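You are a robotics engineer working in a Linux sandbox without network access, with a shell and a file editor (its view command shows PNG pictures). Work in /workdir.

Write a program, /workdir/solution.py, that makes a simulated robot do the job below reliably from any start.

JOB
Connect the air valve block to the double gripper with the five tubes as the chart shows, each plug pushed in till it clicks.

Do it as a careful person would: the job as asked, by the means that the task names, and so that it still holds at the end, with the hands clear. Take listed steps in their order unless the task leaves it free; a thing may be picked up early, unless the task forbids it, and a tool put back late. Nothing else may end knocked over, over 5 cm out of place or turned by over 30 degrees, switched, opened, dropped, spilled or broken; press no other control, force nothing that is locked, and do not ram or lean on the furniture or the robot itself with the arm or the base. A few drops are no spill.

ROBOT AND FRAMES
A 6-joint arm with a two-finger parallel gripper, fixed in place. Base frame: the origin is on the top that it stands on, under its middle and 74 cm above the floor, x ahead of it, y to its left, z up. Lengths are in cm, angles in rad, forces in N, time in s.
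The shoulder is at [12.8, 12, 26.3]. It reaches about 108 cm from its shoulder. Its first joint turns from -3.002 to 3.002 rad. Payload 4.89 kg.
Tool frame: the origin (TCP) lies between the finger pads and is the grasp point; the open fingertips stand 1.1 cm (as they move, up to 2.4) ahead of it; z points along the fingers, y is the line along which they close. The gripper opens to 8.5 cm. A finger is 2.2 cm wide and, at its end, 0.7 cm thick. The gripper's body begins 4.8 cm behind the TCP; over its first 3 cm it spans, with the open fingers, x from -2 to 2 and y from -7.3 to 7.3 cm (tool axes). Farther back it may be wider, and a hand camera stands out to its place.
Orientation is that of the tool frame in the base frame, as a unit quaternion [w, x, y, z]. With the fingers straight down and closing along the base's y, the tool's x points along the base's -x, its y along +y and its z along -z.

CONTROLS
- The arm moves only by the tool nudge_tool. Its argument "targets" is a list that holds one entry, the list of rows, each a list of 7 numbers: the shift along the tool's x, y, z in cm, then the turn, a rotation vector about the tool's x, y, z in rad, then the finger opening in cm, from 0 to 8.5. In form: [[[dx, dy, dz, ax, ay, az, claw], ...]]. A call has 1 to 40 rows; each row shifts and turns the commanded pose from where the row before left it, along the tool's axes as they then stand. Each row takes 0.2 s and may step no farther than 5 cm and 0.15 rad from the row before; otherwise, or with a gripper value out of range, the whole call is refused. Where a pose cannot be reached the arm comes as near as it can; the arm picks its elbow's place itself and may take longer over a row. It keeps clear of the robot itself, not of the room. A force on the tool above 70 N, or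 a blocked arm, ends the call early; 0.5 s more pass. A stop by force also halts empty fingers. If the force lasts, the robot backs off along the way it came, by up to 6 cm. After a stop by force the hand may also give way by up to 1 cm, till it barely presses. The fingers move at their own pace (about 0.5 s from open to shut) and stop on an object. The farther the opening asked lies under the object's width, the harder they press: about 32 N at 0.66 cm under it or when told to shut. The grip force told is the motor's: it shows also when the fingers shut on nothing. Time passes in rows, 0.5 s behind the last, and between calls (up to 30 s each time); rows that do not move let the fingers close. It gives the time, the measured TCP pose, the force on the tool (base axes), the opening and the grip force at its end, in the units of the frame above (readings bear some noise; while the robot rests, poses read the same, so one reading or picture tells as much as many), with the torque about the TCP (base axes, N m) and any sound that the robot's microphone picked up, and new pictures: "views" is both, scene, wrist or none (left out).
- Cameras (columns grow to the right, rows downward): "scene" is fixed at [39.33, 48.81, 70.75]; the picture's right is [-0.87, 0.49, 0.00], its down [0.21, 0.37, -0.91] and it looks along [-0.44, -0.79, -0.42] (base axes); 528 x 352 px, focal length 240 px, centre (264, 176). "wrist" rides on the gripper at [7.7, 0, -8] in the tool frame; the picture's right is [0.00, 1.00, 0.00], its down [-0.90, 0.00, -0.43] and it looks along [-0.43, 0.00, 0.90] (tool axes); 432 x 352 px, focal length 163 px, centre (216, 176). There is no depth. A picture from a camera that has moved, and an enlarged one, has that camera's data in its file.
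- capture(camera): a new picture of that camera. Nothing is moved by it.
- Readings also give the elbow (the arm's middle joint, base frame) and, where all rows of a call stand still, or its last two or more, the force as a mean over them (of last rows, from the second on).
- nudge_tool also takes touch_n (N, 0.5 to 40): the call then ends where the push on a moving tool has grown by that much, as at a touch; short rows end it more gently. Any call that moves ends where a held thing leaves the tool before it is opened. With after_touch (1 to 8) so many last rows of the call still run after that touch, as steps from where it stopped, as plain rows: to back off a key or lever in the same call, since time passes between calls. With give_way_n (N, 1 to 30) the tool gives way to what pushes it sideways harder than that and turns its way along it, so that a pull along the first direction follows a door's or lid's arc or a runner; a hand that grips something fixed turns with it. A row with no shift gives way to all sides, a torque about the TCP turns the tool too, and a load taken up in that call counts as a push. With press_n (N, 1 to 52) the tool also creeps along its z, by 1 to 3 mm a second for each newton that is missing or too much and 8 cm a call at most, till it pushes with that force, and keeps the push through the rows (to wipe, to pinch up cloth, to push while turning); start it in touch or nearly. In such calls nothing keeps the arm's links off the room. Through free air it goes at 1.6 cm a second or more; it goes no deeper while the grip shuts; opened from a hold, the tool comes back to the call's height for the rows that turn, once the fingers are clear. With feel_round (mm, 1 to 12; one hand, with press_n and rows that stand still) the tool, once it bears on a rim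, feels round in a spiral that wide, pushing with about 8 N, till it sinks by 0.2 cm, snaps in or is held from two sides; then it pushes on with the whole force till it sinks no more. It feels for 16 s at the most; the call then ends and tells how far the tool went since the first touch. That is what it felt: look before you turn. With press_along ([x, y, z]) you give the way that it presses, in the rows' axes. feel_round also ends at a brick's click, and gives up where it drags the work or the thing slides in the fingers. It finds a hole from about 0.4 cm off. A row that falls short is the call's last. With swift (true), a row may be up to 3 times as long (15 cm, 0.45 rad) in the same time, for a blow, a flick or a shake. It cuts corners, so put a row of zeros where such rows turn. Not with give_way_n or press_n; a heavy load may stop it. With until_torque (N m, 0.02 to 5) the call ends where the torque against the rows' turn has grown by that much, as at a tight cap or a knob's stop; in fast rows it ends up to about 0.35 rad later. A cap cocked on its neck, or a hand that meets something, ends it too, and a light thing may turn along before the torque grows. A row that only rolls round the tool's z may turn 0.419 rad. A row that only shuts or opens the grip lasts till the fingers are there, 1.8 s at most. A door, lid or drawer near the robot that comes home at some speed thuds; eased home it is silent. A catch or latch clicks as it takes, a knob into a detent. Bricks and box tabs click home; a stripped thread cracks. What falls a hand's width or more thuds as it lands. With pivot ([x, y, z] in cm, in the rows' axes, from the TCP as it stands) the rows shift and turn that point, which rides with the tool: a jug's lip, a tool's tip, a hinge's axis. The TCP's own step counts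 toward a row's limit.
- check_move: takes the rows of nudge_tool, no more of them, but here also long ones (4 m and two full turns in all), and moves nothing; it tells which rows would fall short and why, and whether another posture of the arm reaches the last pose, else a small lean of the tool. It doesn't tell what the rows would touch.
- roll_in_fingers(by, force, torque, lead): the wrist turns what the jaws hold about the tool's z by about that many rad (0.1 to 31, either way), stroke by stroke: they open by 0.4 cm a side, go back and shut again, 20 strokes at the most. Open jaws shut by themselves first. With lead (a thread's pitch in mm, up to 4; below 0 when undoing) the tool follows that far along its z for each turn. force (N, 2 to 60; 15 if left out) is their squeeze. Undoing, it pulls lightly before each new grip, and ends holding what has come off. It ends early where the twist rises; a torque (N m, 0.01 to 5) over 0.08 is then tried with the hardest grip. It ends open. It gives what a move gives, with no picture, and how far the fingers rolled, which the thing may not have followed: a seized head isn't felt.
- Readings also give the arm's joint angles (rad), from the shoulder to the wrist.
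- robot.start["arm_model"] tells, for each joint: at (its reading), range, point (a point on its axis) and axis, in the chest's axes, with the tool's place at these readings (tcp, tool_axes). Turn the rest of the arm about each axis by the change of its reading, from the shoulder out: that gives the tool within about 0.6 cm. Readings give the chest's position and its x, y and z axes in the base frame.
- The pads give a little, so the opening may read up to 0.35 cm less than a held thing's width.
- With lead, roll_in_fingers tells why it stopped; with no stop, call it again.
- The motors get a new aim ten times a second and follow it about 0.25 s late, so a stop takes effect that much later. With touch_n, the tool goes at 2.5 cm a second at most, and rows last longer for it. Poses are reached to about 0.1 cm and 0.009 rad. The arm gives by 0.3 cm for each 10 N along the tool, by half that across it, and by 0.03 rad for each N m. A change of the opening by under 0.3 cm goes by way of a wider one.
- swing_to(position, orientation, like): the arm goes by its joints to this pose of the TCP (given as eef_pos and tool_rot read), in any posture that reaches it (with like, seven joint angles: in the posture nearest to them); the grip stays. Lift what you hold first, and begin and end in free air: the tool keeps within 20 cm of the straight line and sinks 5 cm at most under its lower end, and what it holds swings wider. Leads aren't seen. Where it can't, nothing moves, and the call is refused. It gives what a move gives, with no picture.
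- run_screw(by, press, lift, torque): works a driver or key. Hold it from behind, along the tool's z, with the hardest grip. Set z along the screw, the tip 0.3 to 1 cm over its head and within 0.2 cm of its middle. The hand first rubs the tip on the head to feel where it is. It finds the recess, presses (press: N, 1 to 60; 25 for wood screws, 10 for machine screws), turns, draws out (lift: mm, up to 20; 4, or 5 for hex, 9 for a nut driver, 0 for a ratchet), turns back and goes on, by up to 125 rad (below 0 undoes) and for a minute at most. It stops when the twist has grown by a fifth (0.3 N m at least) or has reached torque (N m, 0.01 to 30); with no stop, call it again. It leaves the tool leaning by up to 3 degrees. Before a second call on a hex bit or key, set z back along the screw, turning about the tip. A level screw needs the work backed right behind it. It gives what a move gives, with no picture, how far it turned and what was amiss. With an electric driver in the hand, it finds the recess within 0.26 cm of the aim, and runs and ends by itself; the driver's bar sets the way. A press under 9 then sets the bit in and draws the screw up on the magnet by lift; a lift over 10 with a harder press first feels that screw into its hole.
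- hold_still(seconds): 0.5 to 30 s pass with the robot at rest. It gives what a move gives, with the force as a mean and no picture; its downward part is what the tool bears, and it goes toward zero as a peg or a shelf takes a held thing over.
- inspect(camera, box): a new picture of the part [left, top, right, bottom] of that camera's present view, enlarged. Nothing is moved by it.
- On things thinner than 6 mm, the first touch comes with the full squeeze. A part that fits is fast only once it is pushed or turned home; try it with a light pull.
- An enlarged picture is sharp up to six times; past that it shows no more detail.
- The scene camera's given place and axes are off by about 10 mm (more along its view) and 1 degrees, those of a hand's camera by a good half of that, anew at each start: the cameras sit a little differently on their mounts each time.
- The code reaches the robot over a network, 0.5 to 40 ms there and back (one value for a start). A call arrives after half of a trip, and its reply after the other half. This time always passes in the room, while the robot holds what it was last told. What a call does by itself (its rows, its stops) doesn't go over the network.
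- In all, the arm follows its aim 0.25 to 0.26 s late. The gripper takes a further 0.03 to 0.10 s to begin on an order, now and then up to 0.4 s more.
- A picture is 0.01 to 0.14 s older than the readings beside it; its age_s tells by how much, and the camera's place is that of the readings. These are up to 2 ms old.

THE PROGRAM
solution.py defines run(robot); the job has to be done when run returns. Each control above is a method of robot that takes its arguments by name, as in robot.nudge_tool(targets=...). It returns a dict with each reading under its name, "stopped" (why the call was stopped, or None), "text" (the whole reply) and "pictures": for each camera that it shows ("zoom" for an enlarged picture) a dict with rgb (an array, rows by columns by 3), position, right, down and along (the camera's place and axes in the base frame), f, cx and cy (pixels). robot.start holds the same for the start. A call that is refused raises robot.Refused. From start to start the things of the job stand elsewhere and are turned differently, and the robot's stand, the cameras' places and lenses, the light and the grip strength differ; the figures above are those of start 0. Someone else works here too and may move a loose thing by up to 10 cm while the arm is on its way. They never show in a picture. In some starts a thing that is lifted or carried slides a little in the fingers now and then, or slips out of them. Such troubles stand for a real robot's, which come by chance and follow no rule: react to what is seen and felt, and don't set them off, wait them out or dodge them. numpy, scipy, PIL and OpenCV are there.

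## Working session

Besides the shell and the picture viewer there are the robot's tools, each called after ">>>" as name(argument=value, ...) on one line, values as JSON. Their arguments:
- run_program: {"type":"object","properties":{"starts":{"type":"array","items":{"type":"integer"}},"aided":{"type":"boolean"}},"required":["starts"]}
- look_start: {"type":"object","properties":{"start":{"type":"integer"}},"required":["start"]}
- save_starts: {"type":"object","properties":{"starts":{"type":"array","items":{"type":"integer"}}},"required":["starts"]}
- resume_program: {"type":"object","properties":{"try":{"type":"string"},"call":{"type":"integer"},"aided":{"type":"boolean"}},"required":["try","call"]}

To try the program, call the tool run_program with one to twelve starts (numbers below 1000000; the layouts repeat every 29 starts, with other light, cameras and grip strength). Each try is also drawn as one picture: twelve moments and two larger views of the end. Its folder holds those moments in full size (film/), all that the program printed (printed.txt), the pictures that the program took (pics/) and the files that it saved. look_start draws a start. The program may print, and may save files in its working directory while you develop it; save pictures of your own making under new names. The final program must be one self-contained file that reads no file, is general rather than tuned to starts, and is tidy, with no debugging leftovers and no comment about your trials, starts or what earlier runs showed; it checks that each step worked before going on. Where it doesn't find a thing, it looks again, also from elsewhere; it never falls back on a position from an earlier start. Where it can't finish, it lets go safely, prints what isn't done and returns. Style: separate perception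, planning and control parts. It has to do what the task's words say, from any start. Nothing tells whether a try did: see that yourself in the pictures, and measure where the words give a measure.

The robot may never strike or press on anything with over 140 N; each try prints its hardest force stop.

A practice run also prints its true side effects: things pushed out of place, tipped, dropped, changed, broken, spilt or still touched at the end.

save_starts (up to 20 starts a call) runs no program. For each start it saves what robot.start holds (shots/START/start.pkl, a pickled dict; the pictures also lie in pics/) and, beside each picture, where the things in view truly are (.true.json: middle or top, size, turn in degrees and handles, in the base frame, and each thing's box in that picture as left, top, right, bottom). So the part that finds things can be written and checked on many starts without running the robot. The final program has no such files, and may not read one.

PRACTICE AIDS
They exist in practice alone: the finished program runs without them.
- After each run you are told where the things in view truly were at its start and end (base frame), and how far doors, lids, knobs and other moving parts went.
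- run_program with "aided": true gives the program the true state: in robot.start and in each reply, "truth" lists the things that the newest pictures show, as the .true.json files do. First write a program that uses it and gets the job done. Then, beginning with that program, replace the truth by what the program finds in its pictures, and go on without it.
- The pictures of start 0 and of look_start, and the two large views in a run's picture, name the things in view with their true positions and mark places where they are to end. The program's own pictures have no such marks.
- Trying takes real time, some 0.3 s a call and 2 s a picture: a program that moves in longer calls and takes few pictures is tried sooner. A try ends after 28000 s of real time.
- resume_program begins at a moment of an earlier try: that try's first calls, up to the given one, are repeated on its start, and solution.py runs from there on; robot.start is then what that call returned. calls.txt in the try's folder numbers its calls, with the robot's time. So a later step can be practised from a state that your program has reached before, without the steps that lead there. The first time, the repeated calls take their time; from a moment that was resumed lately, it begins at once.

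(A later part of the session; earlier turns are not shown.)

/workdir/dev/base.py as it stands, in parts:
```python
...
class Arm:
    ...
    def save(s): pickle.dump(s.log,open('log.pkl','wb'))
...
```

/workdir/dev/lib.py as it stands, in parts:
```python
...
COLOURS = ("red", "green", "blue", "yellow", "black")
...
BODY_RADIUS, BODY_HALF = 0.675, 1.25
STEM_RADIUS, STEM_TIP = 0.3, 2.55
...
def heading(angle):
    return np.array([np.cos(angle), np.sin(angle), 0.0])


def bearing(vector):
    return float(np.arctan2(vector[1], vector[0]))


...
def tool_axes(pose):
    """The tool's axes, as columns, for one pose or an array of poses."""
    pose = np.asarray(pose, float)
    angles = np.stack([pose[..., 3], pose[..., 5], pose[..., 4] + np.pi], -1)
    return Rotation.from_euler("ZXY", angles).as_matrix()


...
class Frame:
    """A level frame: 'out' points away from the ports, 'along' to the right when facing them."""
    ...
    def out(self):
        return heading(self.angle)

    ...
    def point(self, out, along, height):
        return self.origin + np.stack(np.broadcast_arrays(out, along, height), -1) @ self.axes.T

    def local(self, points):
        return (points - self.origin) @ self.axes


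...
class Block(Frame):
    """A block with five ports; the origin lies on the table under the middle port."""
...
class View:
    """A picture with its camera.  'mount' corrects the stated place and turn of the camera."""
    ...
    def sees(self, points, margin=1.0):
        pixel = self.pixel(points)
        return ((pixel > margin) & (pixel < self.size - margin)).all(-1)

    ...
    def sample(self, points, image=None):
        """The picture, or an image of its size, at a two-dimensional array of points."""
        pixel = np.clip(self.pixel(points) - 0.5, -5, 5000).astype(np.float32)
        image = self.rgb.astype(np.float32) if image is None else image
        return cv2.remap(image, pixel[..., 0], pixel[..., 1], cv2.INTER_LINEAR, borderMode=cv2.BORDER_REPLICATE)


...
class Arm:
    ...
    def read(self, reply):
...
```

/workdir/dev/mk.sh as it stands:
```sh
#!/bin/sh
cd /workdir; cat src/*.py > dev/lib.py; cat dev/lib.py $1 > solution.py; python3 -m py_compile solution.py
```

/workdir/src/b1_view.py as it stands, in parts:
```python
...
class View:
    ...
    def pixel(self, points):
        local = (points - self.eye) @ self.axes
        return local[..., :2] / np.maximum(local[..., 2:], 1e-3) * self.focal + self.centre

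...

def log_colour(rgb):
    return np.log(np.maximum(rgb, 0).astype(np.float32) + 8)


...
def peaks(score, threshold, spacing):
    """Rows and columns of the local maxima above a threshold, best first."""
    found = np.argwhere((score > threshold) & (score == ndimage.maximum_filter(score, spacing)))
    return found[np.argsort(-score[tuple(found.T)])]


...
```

View /workdir/dev/o.png

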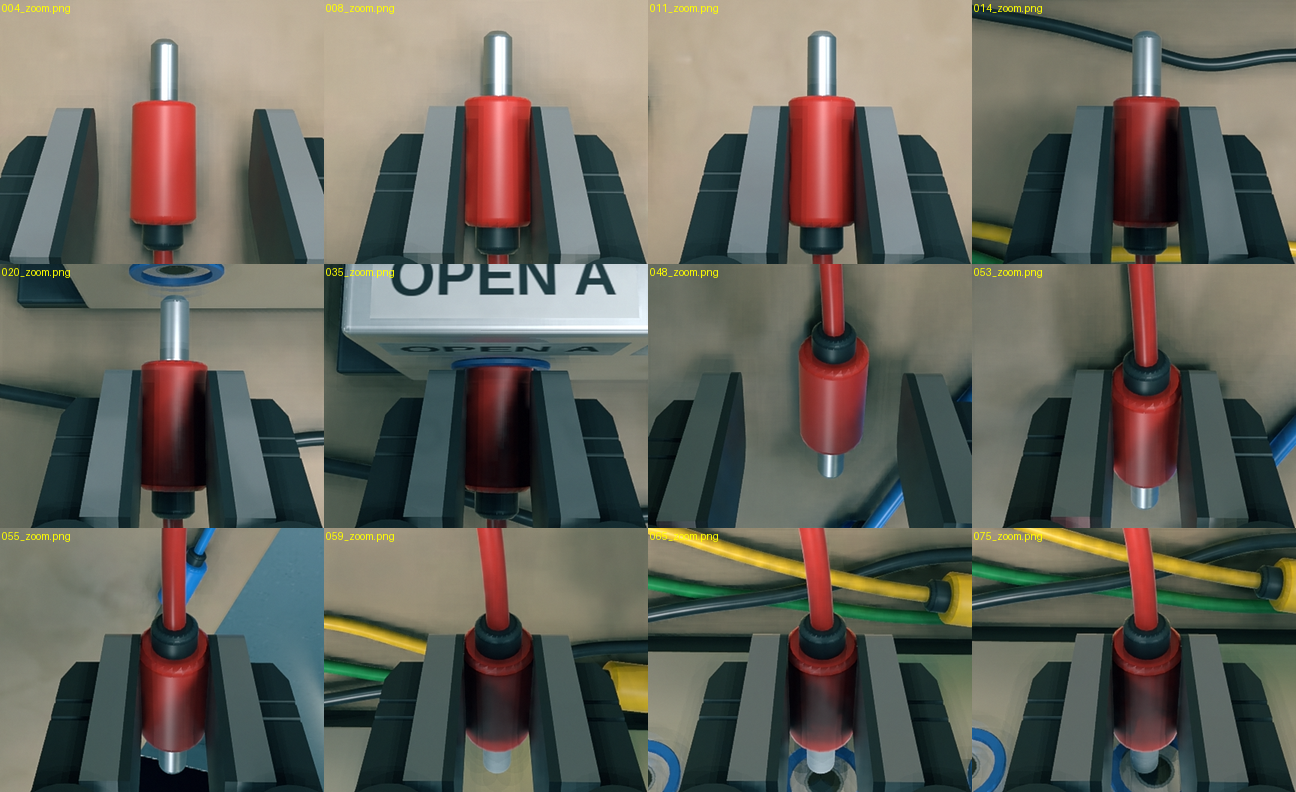

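>>> run_program(starts=[10,11,12,13,14,15,16,17,18,19], aided=true)

```text
start 10: the program ran to its end; ended at 58 s after 26 calls; force stops 0; side effects: none; picture: runs/010_start10/film.png
truly, at the start (base frame, cm): blue air tube middle [48.4, -52.9, 0.4]; blue tube plug middle [46.7, -22.3, 0.7], turned 15.0 degrees; red air tube middle [45.1, -43.4, 0.4]; red tube plug middle [48.0, -13.0, 0.7], turned 4.0 degrees; green air tube middle [43.0, -51.0, 0.3]; green tube plug middle [42.4, -20.3, 0.7], turned 1.0 degrees; yellow air tube middle [39.0, -41.5, 0.3]; yellow tube plug middle [39.3, -10.7, 0.7], turned 179.0 degrees; black air tube middle [31.8, -46.1, 0.3]
truly, at the end (base frame, cm): blue air tube middle [48.4, -52.9, 0.4]; blue tube plug middle [46.7, -22.3, 0.7], turned 15.0 degrees; red air tube middle [45.1, -43.4, 0.4]; red tube plug middle [48.0, -13.0, 0.7], turned 4.0 degrees; green air tube middle [43.0, -51.0, 0.3]; green tube plug middle [42.4, -20.3, 0.7], turned 1.0 degrees; yellow air tube middle [39.0, -41.5, 0.3]; yellow tube plug middle [39.3, -10.7, 0.7], turned 179.0 degrees; black air tube middle [31.8, -46.1, 0.3]; black tube plug middle [29.5, -15.4, 0.7], turned 4.0 degrees
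2 blocks
blocks [(array([ 29.51, -63.95,   0.  ]), np.float64(-0.000401103168226527), np.float64(4.7678457190450025)), (array([ 29.46, -33.96,   0.  ]), np.float64(-0.001020301979589941), np.float64(4.7678457190450025))] mount [-0.42 -0.03  0.17 -0.67 -0.47 -0.75] [(10, np.float64(0.005)), (10, np.float64(0.007)), (10, np.float64(0.005)), (10, np.float64(0.004))]

start 11: the program ran to its end; ended at 57 s after 27 calls; force stops 0; side effects: none; picture: runs/010_start11/film.png
truly, at the start (base frame, cm): blue air tube middle [40.5, -60.0, 0.3]; blue tube plug middle [38.8, -90.7, 0.7], turned -3.0 degrees; red air tube middle [39.7, -42.0, 0.3]; red tube plug middle [40.5, -72.6, 0.7], turned 17.0 degrees; green air tube middle [34.0, -58.4, 0.3]; green tube plug middle [33.0, -89.2, 0.7], turned -2.0 degrees; yellow air tube middle [28.8, -42.7, 0.4]; yellow tube plug middle [37.8, -71.6, 0.7], turned 30.0 degrees; yellow tube plug middle [24.9, -12.4, 0.7], turned -171.0 degrees; black air tube middle [30.5, -43.6, 0.3]; black tube plug middle [29.3, -74.1, 0.7], turned 177.0 degrees; air line chart middle [-1.9, -73.3, 13.3], turned 84.0 degrees
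truly, at the end (base frame, cm): blue air tube middle [40.5, -60.0, 0.3]; blue tube plug middle [38.8, -90.7, 0.7], turned -3.0 degrees; blue tube plug middle [42.3, -29.3, 0.7], turned 176.0 degrees; red air tube middle [39.7, -42.0, 0.3]; red tube plug middle [40.5, -72.6, 0.7], turned 17.0 degrees; red tube plug middle [39.9, -11.2, 0.7], turned 180.0 degrees; green air tube middle [34.0, -58.4, 0.3]; green tube plug middle [33.0, -89.2, 0.7], turned -2.0 degrees; green tube plug middle [35.1, -27.7, 0.7], turned -2.0 degrees; yellow air tube middle [28.8, -42.7, 0.4]; yellow tube plug middle [37.8, -71.6, 0.7], turned 30.0 degrees; yellow tube plug middle [24.9, -12.4, 0.7], turned -171.0 degrees; black air tube middle [30.5, -43.6, 0.3]; black tube plug middle [29.3, -74.1, 0.7], turned 177.0 degrees; black tube plug middle [32.2, -13.1, 0.7], turned 176.0 degrees
2 blocks
blocks [(array([ 24.51, -63.98,   0.  ]), np.float64(-0.0005921195248430294), np.float64(4.705555018584768)), (array([ 24.46, -33.95,   0.  ]), np.float64(-0.0012425059257799298), np.float64(4.705555018584768))] mount [ 0.39  0.06  0.88  0.35 -0.95  0.24] [(10, np.float64(0.009)), (10, np.float64(0.01)), (10, np.float64(0.008)), (10, np.float64(0.009))]

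start 12: the program ran to its end; ended at 59 s after 26 calls; force stops 0; side effects: none; picture: runs/010_start12/film.png
truly, at the start (base frame, cm): blue air tube middle [44.2, -38.3, 0.3]; blue tube plug middle [43.8, -69.1, 0.7], turned -1.0 degrees; blue tube plug middle [44.6, -7.6, 0.7], turned 0.0 degrees; red air tube middle [41.6, -27.3, 0.3]; red tube plug middle [39.0, -58.0, 0.7], turned -4.0 degrees; red tube plug middle [43.7, 3.3, 0.7], turned 175.0 degrees; green air tube middle [36.2, -41.7, 0.3]; green tube plug middle [35.6, -12.2, 0.7], turned -164.0 degrees; yellow air tube middle [35.9, -27.8, 0.4]; yellow tube plug middle [33.9, -55.6, 0.7], turned -154.0 degrees; yellow tube plug middle [38.6, 0.6, 0.7], turned 19.0 degrees; black air tube middle [28.6, -38.2, 0.3]; black tube plug middle [27.6, -7.4, 0.7], turned 2.0 degrees
truly, at the end (base frame, cm): blue air tube middle [44.2, -38.3, 0.3]; blue tube plug middle [44.6, -7.6, 0.7], turned 0.0 degrees; red air tube middle [41.6, -27.3, 0.3]; red tube plug middle [43.7, 3.3, 0.7], turned 175.0 degrees; green air tube middle [36.2, -41.7, 0.3]; green tube plug middle [35.6, -12.2, 0.7], turned -164.0 degrees; yellow air tube middle [35.9, -27.8, 0.4]; yellow tube plug middle [38.6, 0.6, 0.7], turned 19.0 degrees; black air tube middle [28.6, -38.2, 0.3]; black tube plug middle [27.6, -7.4, 0.7], turned 2.0 degrees
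2 blocks
blocks [(array([ 24.53, -54.  ,   0.  ]), np.float64(-0.000878594263306544), np.float64(4.793372407390077)), (array([ 24.55, -23.97,   0.  ]), np.float64(0.002848164349168008), np.float64(4.793372407390077))] mount [-0.    0.32  0.18  0.31 -0.69  0.57] [(10, np.float64(0.027)), (10, np.float64(0.02)), (10, np.float64(0.016)), (10, np.float64(0.013))]

start 13: the program ran to its end; ended at 59 s after 26 calls; force stops 0; side effects: none; picture: runs/010_start13/film.png
truly, at the start (base frame, cm): blue air tube middle [57.2, -20.8, 0.4]; blue tube plug middle [81.4, -39.5, 0.7], turned 52.0 degrees; blue tube plug middle [33.7, -2.0, 0.7], turned -152.0 degrees; red air tube middle [47.4, -9.8, 0.3]; red tube plug middle [65.8, -34.4, 0.7], turned -144.0 degrees; red tube plug middle [29.2, 15.0, 0.7], turned 34.0 degrees; green air tube middle [56.6, -12.2, 0.3]; green tube plug middle [78.6, -33.7, 0.7], turned 46.0 degrees; green tube plug middle [36.3, 10.7, 0.7], turned -148.0 degrees; yellow air tube middle [35.8, -5.6, 0.3]; yellow tube plug middle [58.1, -26.7, 0.7], turned 46.0 degrees; yellow tube plug middle [13.5, 15.6, 0.7], turned -134.0 degrees; black air tube middle [48.7, -3.8, 0.4]; black tube plug middle [65.6, -28.8, 0.7], turned 40.0 degrees; black tube plug middle [30.8, 20.4, 0.7], turned -132.0 degrees
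truly, at the end (base frame, cm): blue air tube middle [57.2, -20.8, 0.4]; blue tube plug middle [33.7, -2.0, 0.7], turned -152.0 degrees; red air tube middle [47.4, -9.8, 0.3]; red tube plug middle [29.2, 15.0, 0.7], turned 34.0 degrees; green air tube middle [56.6, -12.2, 0.3]; green tube plug middle [36.3, 10.7, 0.7], turned -148.0 degrees; yellow air tube middle [35.8, -5.6, 0.3]; yellow tube plug middle [13.5, 15.6, 0.7], turned -134.0 degrees; black air tube middle [48.7, -3.8, 0.4]; black tube plug middle [30.8, 20.4, 0.7], turned -132.0 degrees
2 blocks
blocks [(array([ 55.57, -27.91,   0.  ]), np.float64(0.7879884524936717), np.float64(4.720251976877553)), (array([34.3 , -6.73,  0.  ]), np.float64(0.7828225905687015), np.float64(4.720251976877553))] mount [-0.07 -0.2  -1.51 -1.71  0.01  0.06] [(10, np.float64(0.035)), (10, np.float64(0.022)), (10, np.float64(0.03)), (10, np.float64(0.014))]

start 14: the program ran to its end; ended at 61 s after 29 calls; force stops 0; side effects: none; picture: runs/010_start14/film.png
truly, at the start (base frame, cm): blue air tube middle [43.5, -45.5, 0.3]; blue tube plug middle [40.2, -76.0, 0.7], turned 172.0 degrees; blue tube plug middle [47.3, -15.0, 0.7], turned 173.0 degrees; red air tube middle [47.9, -25.7, 0.3]; red tube plug middle [45.1, -56.2, 0.7], turned 4.0 degrees; red tube plug middle [49.0, 5.1, 0.7], turned 176.0 degrees; green air tube middle [45.0, -39.3, 0.4]; green tube plug middle [48.7, -69.8, 0.7], turned 8.0 degrees; yellow air tube middle [34.8, -28.6, 0.3]; yellow tube plug middle [37.3, -59.2, 0.7], turned 5.0 degrees; yellow tube plug middle [32.0, 2.0, 0.7], turned -175.0 degrees; black air tube middle [31.1, -42.2, 0.3]; black tube plug middle [29.8, -72.9, 0.7], turned -1.0 degrees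; air line chart middle [0.2, -53.0, 13.3], turned 78.0 degrees
truly, at the end (base frame, cm): blue air tube middle [43.5, -45.5, 0.3]; blue tube plug middle [40.2, -76.0, 0.7], turned 172.0 degrees; blue tube plug middle [47.3, -15.0, 0.7], turned 173.0 degrees; red air tube middle [47.9, -25.7, 0.3]; red tube plug middle [45.1, -56.2, 0.7], turned 4.0 degrees; red tube plug middle [49.0, 5.1, 0.7], turned 176.0 degrees; green air tube middle [45.0, -39.3, 0.4]; green tube plug middle [48.7, -69.8, 0.7], turned 8.0 degrees; green tube plug middle [40.7, -8.8, 0.7], turned -173.0 degrees; yellow air tube middle [34.8, -28.6, 0.3]; yellow tube plug middle [37.3, -59.2, 0.7], turned 5.0 degrees; yellow tube plug middle [32.0, 2.0, 0.7], turned -175.0 degrees; black air tube middle [31.1, -42.2, 0.3]; black tube plug middle [29.8, -72.9, 0.7], turned -1.0 degrees; black tube plug middle [32.4, -11.4, 0.7], turned -2.0 degrees
2 blocks
blocks [(array([ 29.54, -48.98,   0.  ]), np.float64(-5.708201842997659e-05), np.float64(4.733556417282704)), (array([ 29.54, -18.98,   0.  ]), np.float64(0.0017845446503913756), np.float64(4.733556417282704))] mount [-0.77  0.35 -0.81  0.97  0.52 -1.04] [(10, np.float64(0.011)), (10, np.float64(0.009)), (10, np.float64(0.008)), (10, np.float64(0.009))]

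start 15: the program ran to its end; ended at 62 s after 25 calls; force stops 0; side effects: none; picture: runs/010_start15/film.png
truly, at the start (base frame, cm): blue air tube middle [48.8, -46.1, 0.3]; blue tube plug middle [49.0, -15.4, 0.7], turned 179.0 degrees; red air tube middle [45.6, -37.6, 0.3]; red tube plug middle [45.3, -6.9, 0.7], turned -180.0 degrees; green air tube middle [40.9, -51.5, 0.3]; green tube plug middle [40.4, -21.5, 0.7], turned 168.0 degrees; yellow air tube middle [38.7, -43.0, 0.3]; yellow tube plug middle [42.0, -12.9, 0.7], turned -179.0 degrees; black air tube middle [31.9, -50.4, 0.3]; black tube plug middle [32.7, -19.6, 0.7], turned -1.0 degrees
truly, at the end (base frame, cm): blue air tube middle [48.8, -46.1, 0.3]; blue tube plug middle [49.0, -15.4, 0.7], turned 179.0 degrees; red air tube middle [45.6, -37.6, 0.3]; red tube plug middle [45.3, -6.9, 0.7], turned -180.0 degrees; green air tube middle [40.9, -51.5, 0.3]; green tube plug middle [40.4, -21.5, 0.7], turned 168.0 degrees; yellow air tube middle [38.7, -43.0, 0.3]; yellow tube plug middle [42.0, -12.9, 0.7], turned -179.0 degrees; black air tube middle [31.9, -50.4, 0.3]; black tube plug middle [32.7, -19.6, 0.7], turned -1.0 degrees
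2 blocks
blocks [(array([ 29.48, -58.94,   0.  ]), np.float64(-0.0014186210784634104), np.float64(4.725263556759494)), (array([ 29.49, -28.96,   0.  ]), np.float64(0.0004874411292767789), np.float64(4.725263556759494))] mount [0.11 0.68 0.45 0.64 0.11 1.33] [(10, np.float64(0.017)), (10, np.float64(0.015)), (10, np.float64(0.013)), (10, np.float64(0.008))]

start 16: the program ran to its end; ended at 60 s after 26 calls; force stops 0; side effects: none; picture: runs/010_start16/film.png
truly, at the start (base frame, cm): blue air tube middle [32.1, -57.3, 0.4]; blue tube plug middle [35.7, -87.8, 0.7], turned -175.0 degrees; blue tube plug middle [30.4, -26.8, 0.7], turned -3.0 degrees; red air tube middle [45.1, -40.8, 0.3]; red tube plug middle [44.0, -71.5, 0.7], turned -1.0 degrees; red tube plug middle [46.2, -10.0, 0.7], turned 177.0 degrees; green air tube middle [40.2, -48.9, 0.3]; green tube plug middle [38.8, -79.6, 0.7], turned 175.0 degrees; green tube plug middle [41.6, -18.2, 0.7], turned -3.0 degrees; yellow air tube middle [38.0, -33.6, 0.3]; yellow tube plug middle [37.2, -64.4, 0.7], turned 178.0 degrees; yellow tube plug middle [38.9, -2.9, 0.7], turned -2.0 degrees; black air tube middle [35.4, -42.9, 0.3]; black tube plug middle [38.2, -73.3, 0.7], turned 13.0 degrees; black tube plug middle [33.6, -12.3, 0.7], turned -177.0 degrees
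truly, at the end (base frame, cm): blue air tube middle [32.1, -57.3, 0.4]; blue tube plug middle [30.4, -26.8, 0.7], turned -3.0 degrees; red air tube middle [45.1, -40.8, 0.3]; red tube plug middle [46.2, -10.0, 0.7], turned 177.0 degrees; green air tube middle [40.2, -48.9, 0.3]; green tube plug middle [41.6, -18.2, 0.7], turned -3.0 degrees; yellow air tube middle [38.0, -33.6, 0.3]; yellow tube plug middle [38.9, -2.9, 0.7], turned -2.0 degrees; black air tube middle [35.4, -42.9, 0.3]; black tube plug middle [33.6, -12.3, 0.7], turned -177.0 degrees
2 blocks
blocks [(array([ 29.59, -59.01,   0.  ]), np.float64(0.002975964616203173), np.float64(4.750322487222514)), (array([ 29.58, -29.02,   0.  ]), np.float64(0.0026453198660070405), np.float64(4.750322487222514))] mount [ 0.48  0.33  0.29  0.18 -0.52  0.18] [(10, np.float64(0.008)), (10, np.float64(0.008)), (10, np.float64(0.007)), (10, np.float64(0.006))]

start 17: the program ran to its end; ended at 61 s after 30 calls; force stops 0; side effects: none; picture: runs/010_start17/film.png
truly, at the start (base frame, cm): blue air tube middle [48.7, -35.3, 0.3]; blue tube plug middle [48.5, -66.0, 0.7], turned 0.0 degrees; red air tube middle [44.9, -39.1, 0.3]; red tube plug middle [45.4, -69.8, 0.7], turned 0.0 degrees; green air tube middle [34.1, -53.4, 0.3]; green tube plug middle [31.3, -83.9, 0.7], turned -3.0 degrees; green tube plug middle [33.6, -22.8, 0.7], turned -176.0 degrees; yellow air tube middle [37.0, -34.7, 0.5]; yellow tube plug middle [30.3, -63.1, 0.7], turned 5.0 degrees; yellow tube plug middle [39.7, -7.4, 0.7], turned -150.0 degrees; black air tube middle [39.2, -47.5, 0.3]; black tube plug middle [42.5, -78.0, 0.7], turned 6.0 degrees; black tube plug middle [35.5, -17.0, 0.7], turned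 -175.0 degrees; air line chart middle [3.4, -67.2, 13.3], turned 84.0 degrees
truly, at the end (base frame, cm): blue air tube middle [48.7, -35.3, 0.3]; blue tube plug middle [48.5, -66.0, 0.7], turned 0.0 degrees; blue tube plug middle [48.9, -4.5, 0.7], turned 179.0 degrees; red air tube middle [44.9, -39.1, 0.3]; red tube plug middle [45.4, -69.8, 0.7], turned 0.0 degrees; red tube plug middle [44.4, -8.3, 0.7], turned 1.0 degrees; green air tube middle [34.1, -53.4, 0.3]; green tube plug middle [31.3, -83.9, 0.7], turned -3.0 degrees; green tube plug middle [33.6, -22.8, 0.7], turned -176.0 degrees; yellow air tube middle [37.0, -34.7, 0.5]; yellow tube plug middle [30.3, -63.1, 0.7], turned 5.0 degrees; yellow tube plug middle [39.7, -7.4, 0.7], turned -150.0 degrees; black air tube middle [39.2, -47.5, 0.3]; black tube plug middle [42.5, -78.0, 0.7], turned 6.0 degrees; black tube plug middle [35.5, -17.0, 0.7], turned -175.0 degrees
2 blocks
blocks [(array([ 29.54, -58.99,   0.  ]), np.float64(0.0016374930517991054), np.float64(4.731000251300328)), (array([ 29.54, -29.  ,   0.  ]), np.float64(0.0019596277309475592), np.float64(4.731000251300328))] mount [ 0.13 -0.14 -0.67 -0.49  0.9   0.93] [(10, np.float64(0.007)), (10, np.float64(0.008)), (10, np.float64(0.006)), (10, np.float64(0.007))]

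start 18: the program ran to its end; ended at 57 s after 27 calls; force stops 0; side effects: none; picture: runs/010_start18/film.png
truly, at the start (base frame, cm): blue air tube middle [33.2, -62.0, 0.5]; blue tube plug middle [33.7, -91.9, 0.7], turned 9.0 degrees; blue tube plug middle [26.9, -33.1, 0.7], turned -168.0 degrees; red air tube middle [41.2, -49.0, 0.3]; red tube plug middle [39.3, -79.6, 0.7], turned -3.0 degrees; red tube plug middle [43.2, -18.3, 0.7], turned 176.0 degrees; green air tube middle [36.7, -55.3, 0.3]; green tube plug middle [38.2, -86.0, 0.7], turned 3.0 degrees; green tube plug middle [35.3, -24.6, 0.7], turned 3.0 degrees; yellow air tube middle [31.2, -37.1, 0.3]; yellow tube plug middle [27.3, -67.3, 0.7], turned 9.0 degrees; yellow tube plug middle [34.8, -6.8, 0.7], turned 173.0 degrees; black air tube middle [26.6, -44.7, 0.3]; black tube plug middle [29.5, -75.3, 0.7], turned -175.0 degrees; black tube plug middle [23.6, -14.2, 0.7], turned 13.0 degrees
truly, at the end (base frame, cm): blue air tube middle [33.2, -62.0, 0.5]; blue tube plug middle [26.9, -33.1, 0.7], turned -168.0 degrees; red air tube middle [41.2, -49.0, 0.3]; red tube plug middle [43.2, -18.3, 0.7], turned 176.0 degrees; green air tube middle [36.7, -55.3, 0.3]; green tube plug middle [35.3, -24.6, 0.7], turned 3.0 degrees; yellow air tube middle [31.2, -37.1, 0.3]; yellow tube plug middle [34.8, -6.8, 0.7], turned 173.0 degrees; black air tube middle [26.6, -44.7, 0.3]; black tube plug middle [23.6, -14.2, 0.7], turned 13.0 degrees
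2 blocks
blocks [(array([ 24.42, -63.97,   0.  ]), np.float64(-0.0011083821598943148), np.float64(4.75088450079294)), (array([ 24.44, -33.98,   0.  ]), np.float64(0.0020408116895902924), np.float64(4.75088450079294))] mount [ 0.08  0.27 -0.22  1.6   0.13 -0.39] [(10, np.float64(0.016)), (10, np.float64(0.02)), (10, np.float64(0.016)), (10, np.float64(0.022))]

start 19: the program ran to its end; ended at 61 s after 28 calls; force stops 0; side effects: none; picture: runs/010_start19/film.png
truly, at the start (base frame, cm): blue air tube middle [46.1, -43.1, 0.4]; blue tube plug middle [46.0, -73.6, 0.7], turned 179.0 degrees; blue tube plug middle [45.7, -13.1, 0.7], turned -17.0 degrees; red air tube middle [46.8, -32.8, 0.3]; red tube plug middle [44.4, -63.2, 0.7], turned 4.0 degrees; red tube plug middle [49.3, -2.4, 0.7], turned 175.0 degrees; green air tube middle [40.2, -43.8, 0.3]; green tube plug middle [39.4, -74.4, 0.7], turned 2.0 degrees; green tube plug middle [40.6, -13.1, 0.7], turned 178.0 degrees; yellow air tube middle [36.2, -30.3, 0.3]; yellow tube plug middle [30.4, -60.3, 0.7], turned -17.0 degrees; yellow tube plug middle [36.9, 0.3, 0.7], turned -177.0 degrees; black air tube middle [35.3, -45.5, 0.3]; black tube plug middle [35.0, -76.3, 0.7], turned 1.0 degrees; black tube plug middle [35.7, -14.8, 0.7], turned -1.0 degrees
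truly, at the end (base frame, cm): blue air tube middle [46.1, -43.1, 0.4]; blue tube plug middle [45.7, -13.1, 0.7], turned -17.0 degrees; red air tube middle [46.8, -32.8, 0.3]; red tube plug middle [49.3, -2.4, 0.7], turned 175.0 degrees; green air tube middle [40.2, -43.8, 0.3]; green tube plug middle [40.6, -13.1, 0.7], turned 178.0 degrees; yellow air tube middle [36.2, -30.3, 0.3]; yellow tube plug middle [36.9, 0.3, 0.7], turned -177.0 degrees; black air tube middle [35.3, -45.5, 0.3]; black tube plug middle [35.7, -14.8, 0.7], turned -1.0 degrees
2 blocks
blocks [(array([ 29.57, -54.  ,   0.  ]), np.float64(0.0018976295598587972), np.float64(4.745422403339263)), (array([ 29.59, -23.99,   0.  ]), np.float64(0.001525704538037999), np.float64(4.745422403339263))] mount [-0.19  0.1  -0.05 -0.11  0.35  0.29] [(10, np.float64(0.007)), (10, np.float64(0.011)), (10, np.float64(0.006)), (10, np.float64(0.004))]
```

```bash
cd /workdir && mkdir -p data && for k in $(seq 0 19); do f=$(ls -d runs/0{09,10}_start$k 2>/dev/null | tail -1); cp $f/data.pkl data/$k.pkl; done
cat > dev/common.py <<'E'
import sys,pickle,time,glob;sys.path.insert(0,'/workdir/dev')
from lib import *
from PIL import Image
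np.set_printoptions(precision=2,suppress=True,linewidth=200)
def load(k):
    D=pickle.load(open(f'/workdir/data/{k}.pkl','rb'))
    blocks=[Block(*b) for b in D['blocks']]
    work=Frame((blocks[0].origin+blocks[1].origin)/2,bearing(blocks[1].origin-blocks[0].origin)-np.pi/2)
    return D,blocks,work
def tile(ims,cols,out='/workdir/dev/o.png'):
    ims=[np.clip(i,0,255).astype(np.uint8) for i in ims]
    ims=[np.stack([i]*3,-1) if i.ndim==2 else i for i in ims]
    h=max(i.shape[0] for i in ims);w=max(i.shape[1] for i in ims)
    S=np.zeros((h*((len(ims)+cols-1)//cols),w*cols,3),np.uint8)
    for k,i in enumerate(ims): S[k//cols*h:k//cols*h+i.shape[0],k%cols*w:k%cols*w+i.shape[1]]=i
    Image.fromarray(S).save(out)
E
cat > dev/t10.py <<'E'
from common import *
ims=[]
for k in range(20):
    D,blocks,work=load(k)
    o,a=np.meshgrid(np.arange(-6,27,.2),np.arange(-50,52,.2),indexing='ij');G=work.point(o,a,.4)
    best=np.full(o.shape,1e9);M=np.zeros(o.shape+(3,))
    for p in D['top']:
        v=View(p,D['mount']);d=np.where(v.sees(G),np.linalg.norm(G-v.eye,axis=2),1e9);m=d<best
        M[m]=v.sample(G)[m];best[m]=d[m]
    M=M.astype(np.uint8).copy();cv2.putText(M,str(k),(2,20),0,.7,(255,255,0),2);ims.append(M)
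tile(ims,3)
E
cd dev; python3 t10.py
```

```text
(no output)
```

View /workdir/dev/o.png

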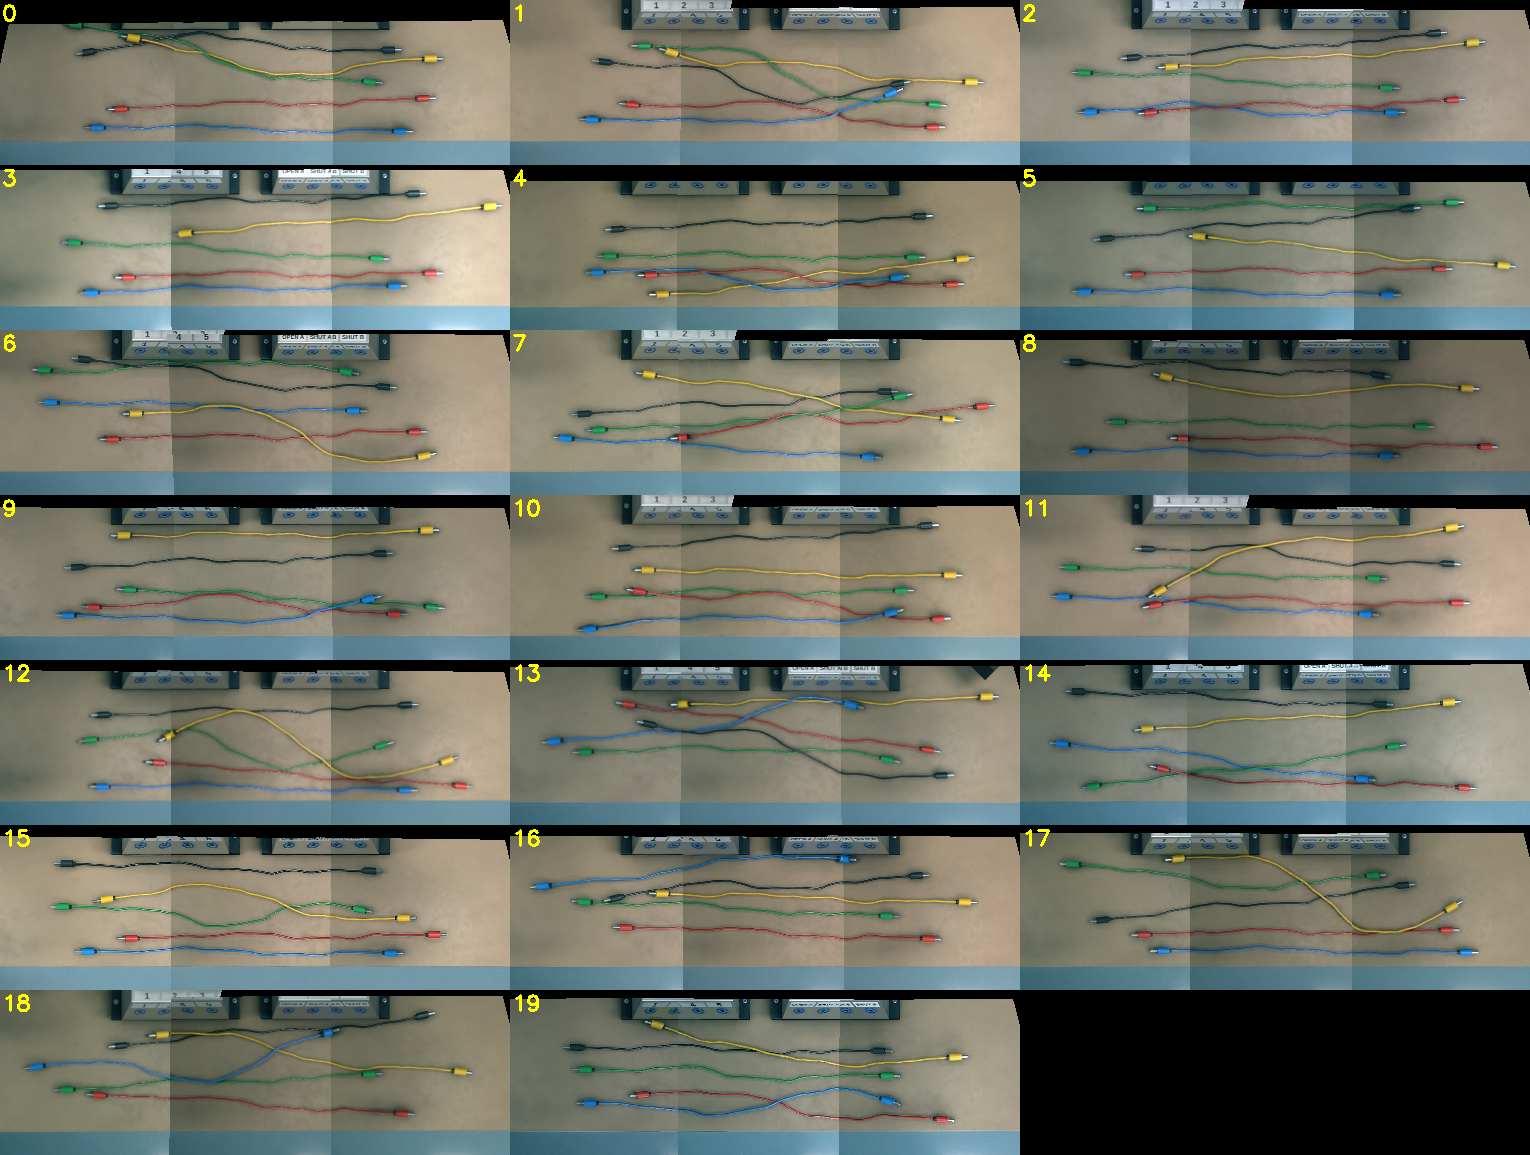

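```bash
cd /workdir/dev && cat > t11.py <<'E'
from common import *
S={c:[] for c in COLOURS};F=[]
for k in range(20):
    D,blocks,work=load(k)
    T=[t for t in D['start']['truth'] if 'plug' in t['name']]
    for p in D['top']:
        v=View(p,D['mount'])
        o,a=np.meshgrid(np.arange(1,20,.2),np.arange(-50,52,.2),indexing='ij');G=work.point(o,a,0)
        L=log_colour(v.sample(G))[v.sees(G)];tab=np.median(L,0)
        G=work.point(o*0+27,a,0)
        if v.sees(G).any(): f=np.median(log_colour(v.sample(G))[v.sees(G)],0)-tab;F.append([f[0]-f[1],f[1]-f[2],f.mean()])
        for t in T:
            c=np.array(t['centre'])
            if v.sees(c,20):
                g=c+np.stack(np.meshgrid(np.linspace(-.3,.3,5),np.linspace(-.3,.3,5),[0]),-1)[:,:,0]
                d=np.median(log_colour(v.sample(g)).reshape(-1,3),0)-tab
                S[t['name'].split()[0]].append([d[0]-d[1],d[1]-d[2],d.mean()])
S['floor']=F
for c in S: print(c,len(S[c]),np.percentile(S[c],[0,5,50,95,100],axis=0).T.round(2).tolist())
E
python3 t11.py
```

```text
red 38 [[0.62, 0.7, 0.79, 0.92, 0.95], [-0.15, -0.14, -0.12, -0.1, -0.09], [-0.51, -0.34, -0.16, -0.01, 0.03]]
green 31 [[-1.42, -1.39, -1.27, -0.95, -0.89], [0.23, 0.26, 0.35, 0.37, 0.38], [-0.59, -0.57, -0.44, -0.24, -0.11]]
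blue 38 [[-1.49, -1.48, -1.38, -0.88, -0.79], [-0.61, -0.61, -0.59, -0.55, -0.52], [-0.5, -0.42, -0.32, 0.08, 0.1]]
yellow 43 [[-0.06, 0.05, 0.12, 0.15, 0.16], [0.57, 0.61, 0.73, 1.0, 1.12], [-0.13, -0.09, 0.15, 0.28, 0.31]]
black 29 [[-0.62, -0.58, -0.5, -0.32, -0.31], [-0.23, -0.22, -0.2, -0.18, -0.18], [-1.07, -0.96, -0.77, -0.5, -0.4]]
floor 60 [[-0.42, -0.4, -0.36, -0.33, -0.32], [-0.26, -0.26, -0.25, -0.24, -0.23], [-0.12, -0.1, 0.02, 0.06, 0.07]]
```

```bash
cd /workdir && cat > src/b2_survey.py <<'E'


# How each colour stands out from the table: log ratios red/green and green/blue, and log brightness.
CONTRASTS = {"red": (0.8, -0.12, -0.16), "green": (-1.2, 0.35, -0.44), "blue": (-1.35, -0.59, -0.3),
             "yellow": (0.12, 0.73, 0.1), "black": (-0.5, -0.2, -0.75)}


def tints(logs):
    return np.stack([logs[..., 0] - logs[..., 1], logs[..., 1] - logs[..., 2], logs.mean(-1)], -1)


def colour_shares(contrast):
    """For each tube colour, how fully (0 to 1) a contrast against the table shows it."""
    weights = np.array([1.0, 1.4, 0.7], np.float32)
    patterns = np.array([CONTRASTS[colour] for colour in COLOURS], np.float32) * weights
    lengths = np.linalg.norm(patterns, axis=1)
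    reach = (contrast * weights) @ (patterns.T / lengths)
    shares = np.clip((reach / lengths - 0.3) / 0.35, 0, 1) * (reach == reach.max(-1, keepdims=True))
    return {colour: shares[..., n] for n, colour in enumerate(COLOURS)}


@dataclass
class Plug:
    """The middle of a plug's body and the direction of its stem."""
    colour: str
    centre: np.ndarray
    axis: np.ndarray

    @property
    def tip(self):
        return self.centre + STEM_TIP * self.axis

    def in_tool(self, pose):
        axes = tool_axes(pose)
        return Plug(self.colour, (self.centre - pose[:3]) @ axes, self.axis @ axes)

    def in_base(self, pose):
        axes = tool_axes(pose)
        return Plug(self.colour, pose[:3] + axes @ self.centre, axes @ self.axis)


class Survey:
    """A map of a part of the table, made from views from above: where each colour lies, and what is bare."""

    def __init__(self, views, frame, outs, alongs, hiding, scale=10, level=0.4):
        self.frame, self.scale, self.corner = frame, scale, np.array([outs[0], alongs[0]])
        self.grid = frame.point(*np.meshgrid(np.arange(*outs, 1 / scale), np.arange(*alongs, 1 / scale), indexing="ij"), level)
        shape = self.grid.shape[:2]
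        contrast, self.table = np.zeros((*shape, 3), np.float32), np.zeros(shape, bool)
        self.eyes, nearest = np.zeros((*shape, 3)), np.full(shape, np.inf)
        for view in views:
            shown = view.sees(self.grid) & (view.sample(self.grid, view.unhidden(hiding)) > 0.99)
            if shown.mean() < 0.02:
                continue
            rgb = view.sample(self.grid)
            usual = np.median(rgb[shown], axis=0)
            rgb[~shown] = usual
            ground = tints(log_colour(cv2.medianBlur(rgb.astype(np.uint8), 6 * scale + 1)))
            distance = np.where(shown, np.linalg.norm(self.grid - view.eye, axis=2), np.inf)
            distance += 20 / (1 + ndimage.distance_transform_edt(shown) / scale) ** 2
            better = distance < nearest
            contrast[better] = (tints(log_colour(rgb)) - ground)[better]
            self.table[better] = (ground - tints(log_colour(usual)))[better][:, 1] > -0.1
            self.eyes[better], nearest[better] = view.eye, distance[better]
        self.seen = np.isfinite(nearest)
        self.contrast = contrast
        self.shares = colour_shares(contrast)

    def cells(self, points):
        """Row and column for each point, kept within the map."""
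        index = np.round((self.frame.local(points)[..., :2] - self.corner) * self.scale).astype(int)
        return tuple(np.moveaxis(np.clip(index, 0, np.array(self.seen.shape) - 1), -1, 0))

    def patch(self, angle, low, high, half_width):
        """A kernel that averages over a rectangle from 'low' to 'high' in the direction of 'angle'."""
        half = int(max(abs(low), abs(high), half_width) * 1.3 * self.scale)
        rows, columns = np.mgrid[-half:half + 1, -half:half + 1] / self.scale
        ahead, aside = rows * np.cos(angle) + columns * np.sin(angle), columns * np.cos(angle) - rows * np.sin(angle)
        inside = np.min([ahead - low, high - ahead, half_width - np.abs(aside)], axis=0)
        kernel = np.clip(inside * self.scale + 0.5, 0, 1).astype(np.float32)
        return kernel / kernel.sum()

    def plugs(self, colour):
        """The plugs of a colour that lie on the table, each with a score; the best comes first."""
        share, found = self.shares[colour], []
        thick = cv2.GaussianBlur(share, None, 0.45 * self.scale)
        dark = np.clip(-self.contrast[..., 2] / 0.7, 0, 1)
        cool = np.clip(-self.contrast[..., 1] / 0.15, 0, 1) * np.clip(1.2 - dark, 0, 1)
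        for row, column in peaks(thick, 0.5, 2 * self.scale + 1)[:8]:
            reach = 6 * self.scale
            window = np.s_[max(row - reach, 0):row + reach, max(column - reach, 0):column + reach]
            near = np.linalg.norm(self.grid[window] - self.grid[row, column], axis=2) < 1.0
            best = (-np.inf,)
            for angle in np.arange(0, 2 * np.pi, np.pi / 18):
                def mean(image, *box):
                    return cv2.filter2D(image[window], -1, self.patch(angle, *box))

                body, around = mean(share, -1.15, 1.15, 0.58), mean(share, -1.15, 1.75, 1.15)
                score = 1.6 * body - 1.5 * around - 0.3 * mean(share, 1.5, 2.5, 0.25) + 0.15 * mean(cool, 1.5, 2.5, 0.25)
                score = (score + 0.2 * mean(dark, -1.7, -1.35, 0.3) + 0.3 * mean(share, -3.6, -1.9, 0.3)) * near
                if score.max() > best[0]:
                    best = score.max(), angle, np.unravel_index(score.argmax(), score.shape)
            score, angle, cell = best
            place, eye = self.grid[window][cell], self.eyes[window][cell]
            centre = place + (eye - place) * (BODY_RADIUS - place[2]) / (eye[2] - place[2])
            if all(np.linalg.norm(centre - other.centre) > 1.3 for _, other in found):
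                found.append((score, Plug(colour, centre, heading(self.frame.angle + angle))))
        return sorted(found, key=lambda item: -item[0])
E
python3 - <<'E'
p='/workdir/src/b1_view.py';s=open(p).read()
s=s.replace('''

def log_colour(rgb):''','''
    def unhidden(self, boxes):
        """An image that is 1 where neither the fingers nor one of these boxes are in the way."""
        image = np.ones(self.rgb.shape[:2], np.float32)
        image[max(0, int(self.centre[1] + 0.08 * self.focal)):] = 0
        for frame, low, high in boxes:
            corners = frame.point(*np.array(list(itertools.product(*zip(low, high)))).T)
            cv2.fillConvexPoly(image, cv2.convexHull(np.clip(self.pixel(corners), -9000, 9000).astype(np.int32)), 0)
        return image


def log_colour(rgb):''',1)
open(p,'w').write(s)
E
sh dev/mk.sh dev/hook_collect.py; cd dev; cat > t12.py <<'E'
from common import *
ims=[];bad=0
PAL=dict(red=(255,0,0),green=(0,200,0),blue=(0,80,255),yellow=(255,255,0),black=(0,0,0))
def paint(S):
    M=np.where(S.seen[...,None],np.where(S.table[...,None],200,140),100)*np.ones(3)
    for c in COLOURS: M=M+(np.array(PAL[c])-M)*S.shares[c][...,None]
    return M.astype(np.uint8).copy()
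def hiding(blocks):
    return [b for k in blocks for b in ((k,(-6.5,-10.9,0),(.2,10.9,8.4)),(k,(-6.5,-12.7,0),(.45,12.7,.6)),(k,(-6.2,-10,0),(-2.4,10,21)))]
if __name__=='__main__':
  for k in range(20):
    D,blocks,work=load(k);t=time.time()
    S=Survey([View(p,D['mount']) for p in D['top']],work,(-6,27),(-52,52),hiding(blocks));t1=time.time()-t
    M=paint(S);T=[t for t in D['start']['truth']+D['truth'] if 'plug' in t['name']];out=[]
    for c in COLOURS:
        P=S.plugs(c);out.append(c[:3]+' '+' '.join('%.2f'%s for s,p in P))
        for s,p in P[:2]:
            r,q=S.cells(np.array([p.centre,p.centre+4*p.axis]));cv2.arrowedLine(M,(q[0],r[0]),(q[1],r[1]),(255,0,255),2)
            e=[np.linalg.norm(np.array(t['centre'])-(p.centre+.4*p.axis)) for t in T if t['name'].startswith(c)]
            if e and .35<min(e)<20: out.append('ERR%.2f'%min(e))
    print(k,'%.1f %.1f'%(t1,time.time()-t),' | '.join(out));ims.append(cv2.resize(M,None,fx=.7,fy=.7,interpolation=cv2.INTER_AREA))
  tile([ims[i] for i in (0,1,6,7,12,13,16,18)],2)
E
python3 t12.py
```

```text
0 0.7 7.4 red 1.38 1.35 | gre 1.29 1.24 | blu 1.37 1.33 | yel 1.36 1.33 | bla 1.28 1.24 1.00
1 0.7 6.7 red 1.39 1.27 | gre 1.24 1.19 | blu 1.41 1.35 | yel 1.34 1.25 | bla 1.28 1.21 0.98
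2 0.8 6.6 red 1.36 1.29 | gre 1.38 1.36 | blu 1.39 1.36 | yel 1.25 1.20 | bla 1.14 1.12 0.90
3 1.0 7.9 red 1.30 1.18 | gre 1.35 1.34 | blu 1.30 1.28 | yel 1.32 1.20 | bla 1.18 1.13 1.10
4 0.9 6.5 red 1.35 1.28 | gre 1.40 1.39 | blu 1.35 1.32 | yel 1.30 1.25 | bla 1.27 1.23
5 0.8 7.3 red 1.39 1.33 | gre 1.31 1.28 | blu 1.35 1.34 | yel 1.31 1.26 | bla 1.29 1.13 0.62
6 0.9 8.8 red 1.42 1.34 | gre 1.37 1.34 | blu 1.42 1.38 | yel 1.36 1.28 | bla 1.32 1.24 0.95 0.90 0.81
7 0.7 5.5 red 1.30 1.29 | gre 1.37 1.35 | blu 1.32 1.32 | yel 1.35 1.22 | bla 1.24 1.24 0.76
8 0.6 5.6 red 1.35 1.31 | gre 1.41 1.38 | blu 1.40 1.39 | yel 1.33 1.26 | bla 1.31 1.29 0.82
9 0.6 5.5 red 1.41 1.41 | gre 1.33 1.33 | blu 1.42 1.35 | yel 1.35 1.32 | bla 1.35 1.26 0.74
10 0.6 5.2 red 1.36 1.36 | gre 1.42 1.39 | blu 1.34 1.32 | yel 1.38 1.34 | bla 1.16 0.99
11 0.7 5.8 red 1.38 1.32 | gre 1.41 1.35 | blu 1.38 1.23 | yel 1.34 1.26 | bla 1.24 1.18 0.65
12 0.6 5.3 red 1.26 1.24 | gre 1.32 1.29 | blu 1.22 1.15 | yel 1.31 1.24 | bla 1.26 1.25 0.82
13 0.7 6.1 red 1.42 1.37 | gre 1.39 1.35 | blu 1.37 1.22 | yel 1.33 1.30 | bla 1.29 1.18 1.05 0.98 0.82
14 0.6 5.4 red 1.31 1.25 | gre 1.38 1.37 | blu 1.34 1.32 | yel 1.28 1.24 | bla 1.27 1.09 0.93
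15 0.7 5.5 red 1.33 1.30 | gre 1.41 1.38 | blu 1.39 1.37 | yel 1.39 1.36 | bla 1.29 1.19 0.65
16 0.7 5.3 red 1.40 1.36 | gre 1.38 1.34 | blu 1.30 0.91 | ERR0.42 | yel 1.36 1.33 | bla 1.25 1.15
17 0.6 5.4 red 1.36 1.32 | gre 1.37 1.29 | blu 1.27 1.24 | yel 1.33 0.95 | bla 1.33 1.22 0.84
18 0.7 6.6 red 1.34 1.33 | gre 1.37 1.36 | blu 1.40 1.11 | yel 1.34 1.23 | bla 1.10 1.00 0.98 0.91 0.81
19 0.7 6.7 red 1.23 1.19 | gre 1.42 1.42 | blu 1.39 1.35 | yel 1.27 1.19 | ERR0.39 | bla 1.31 1.30 0.77
```

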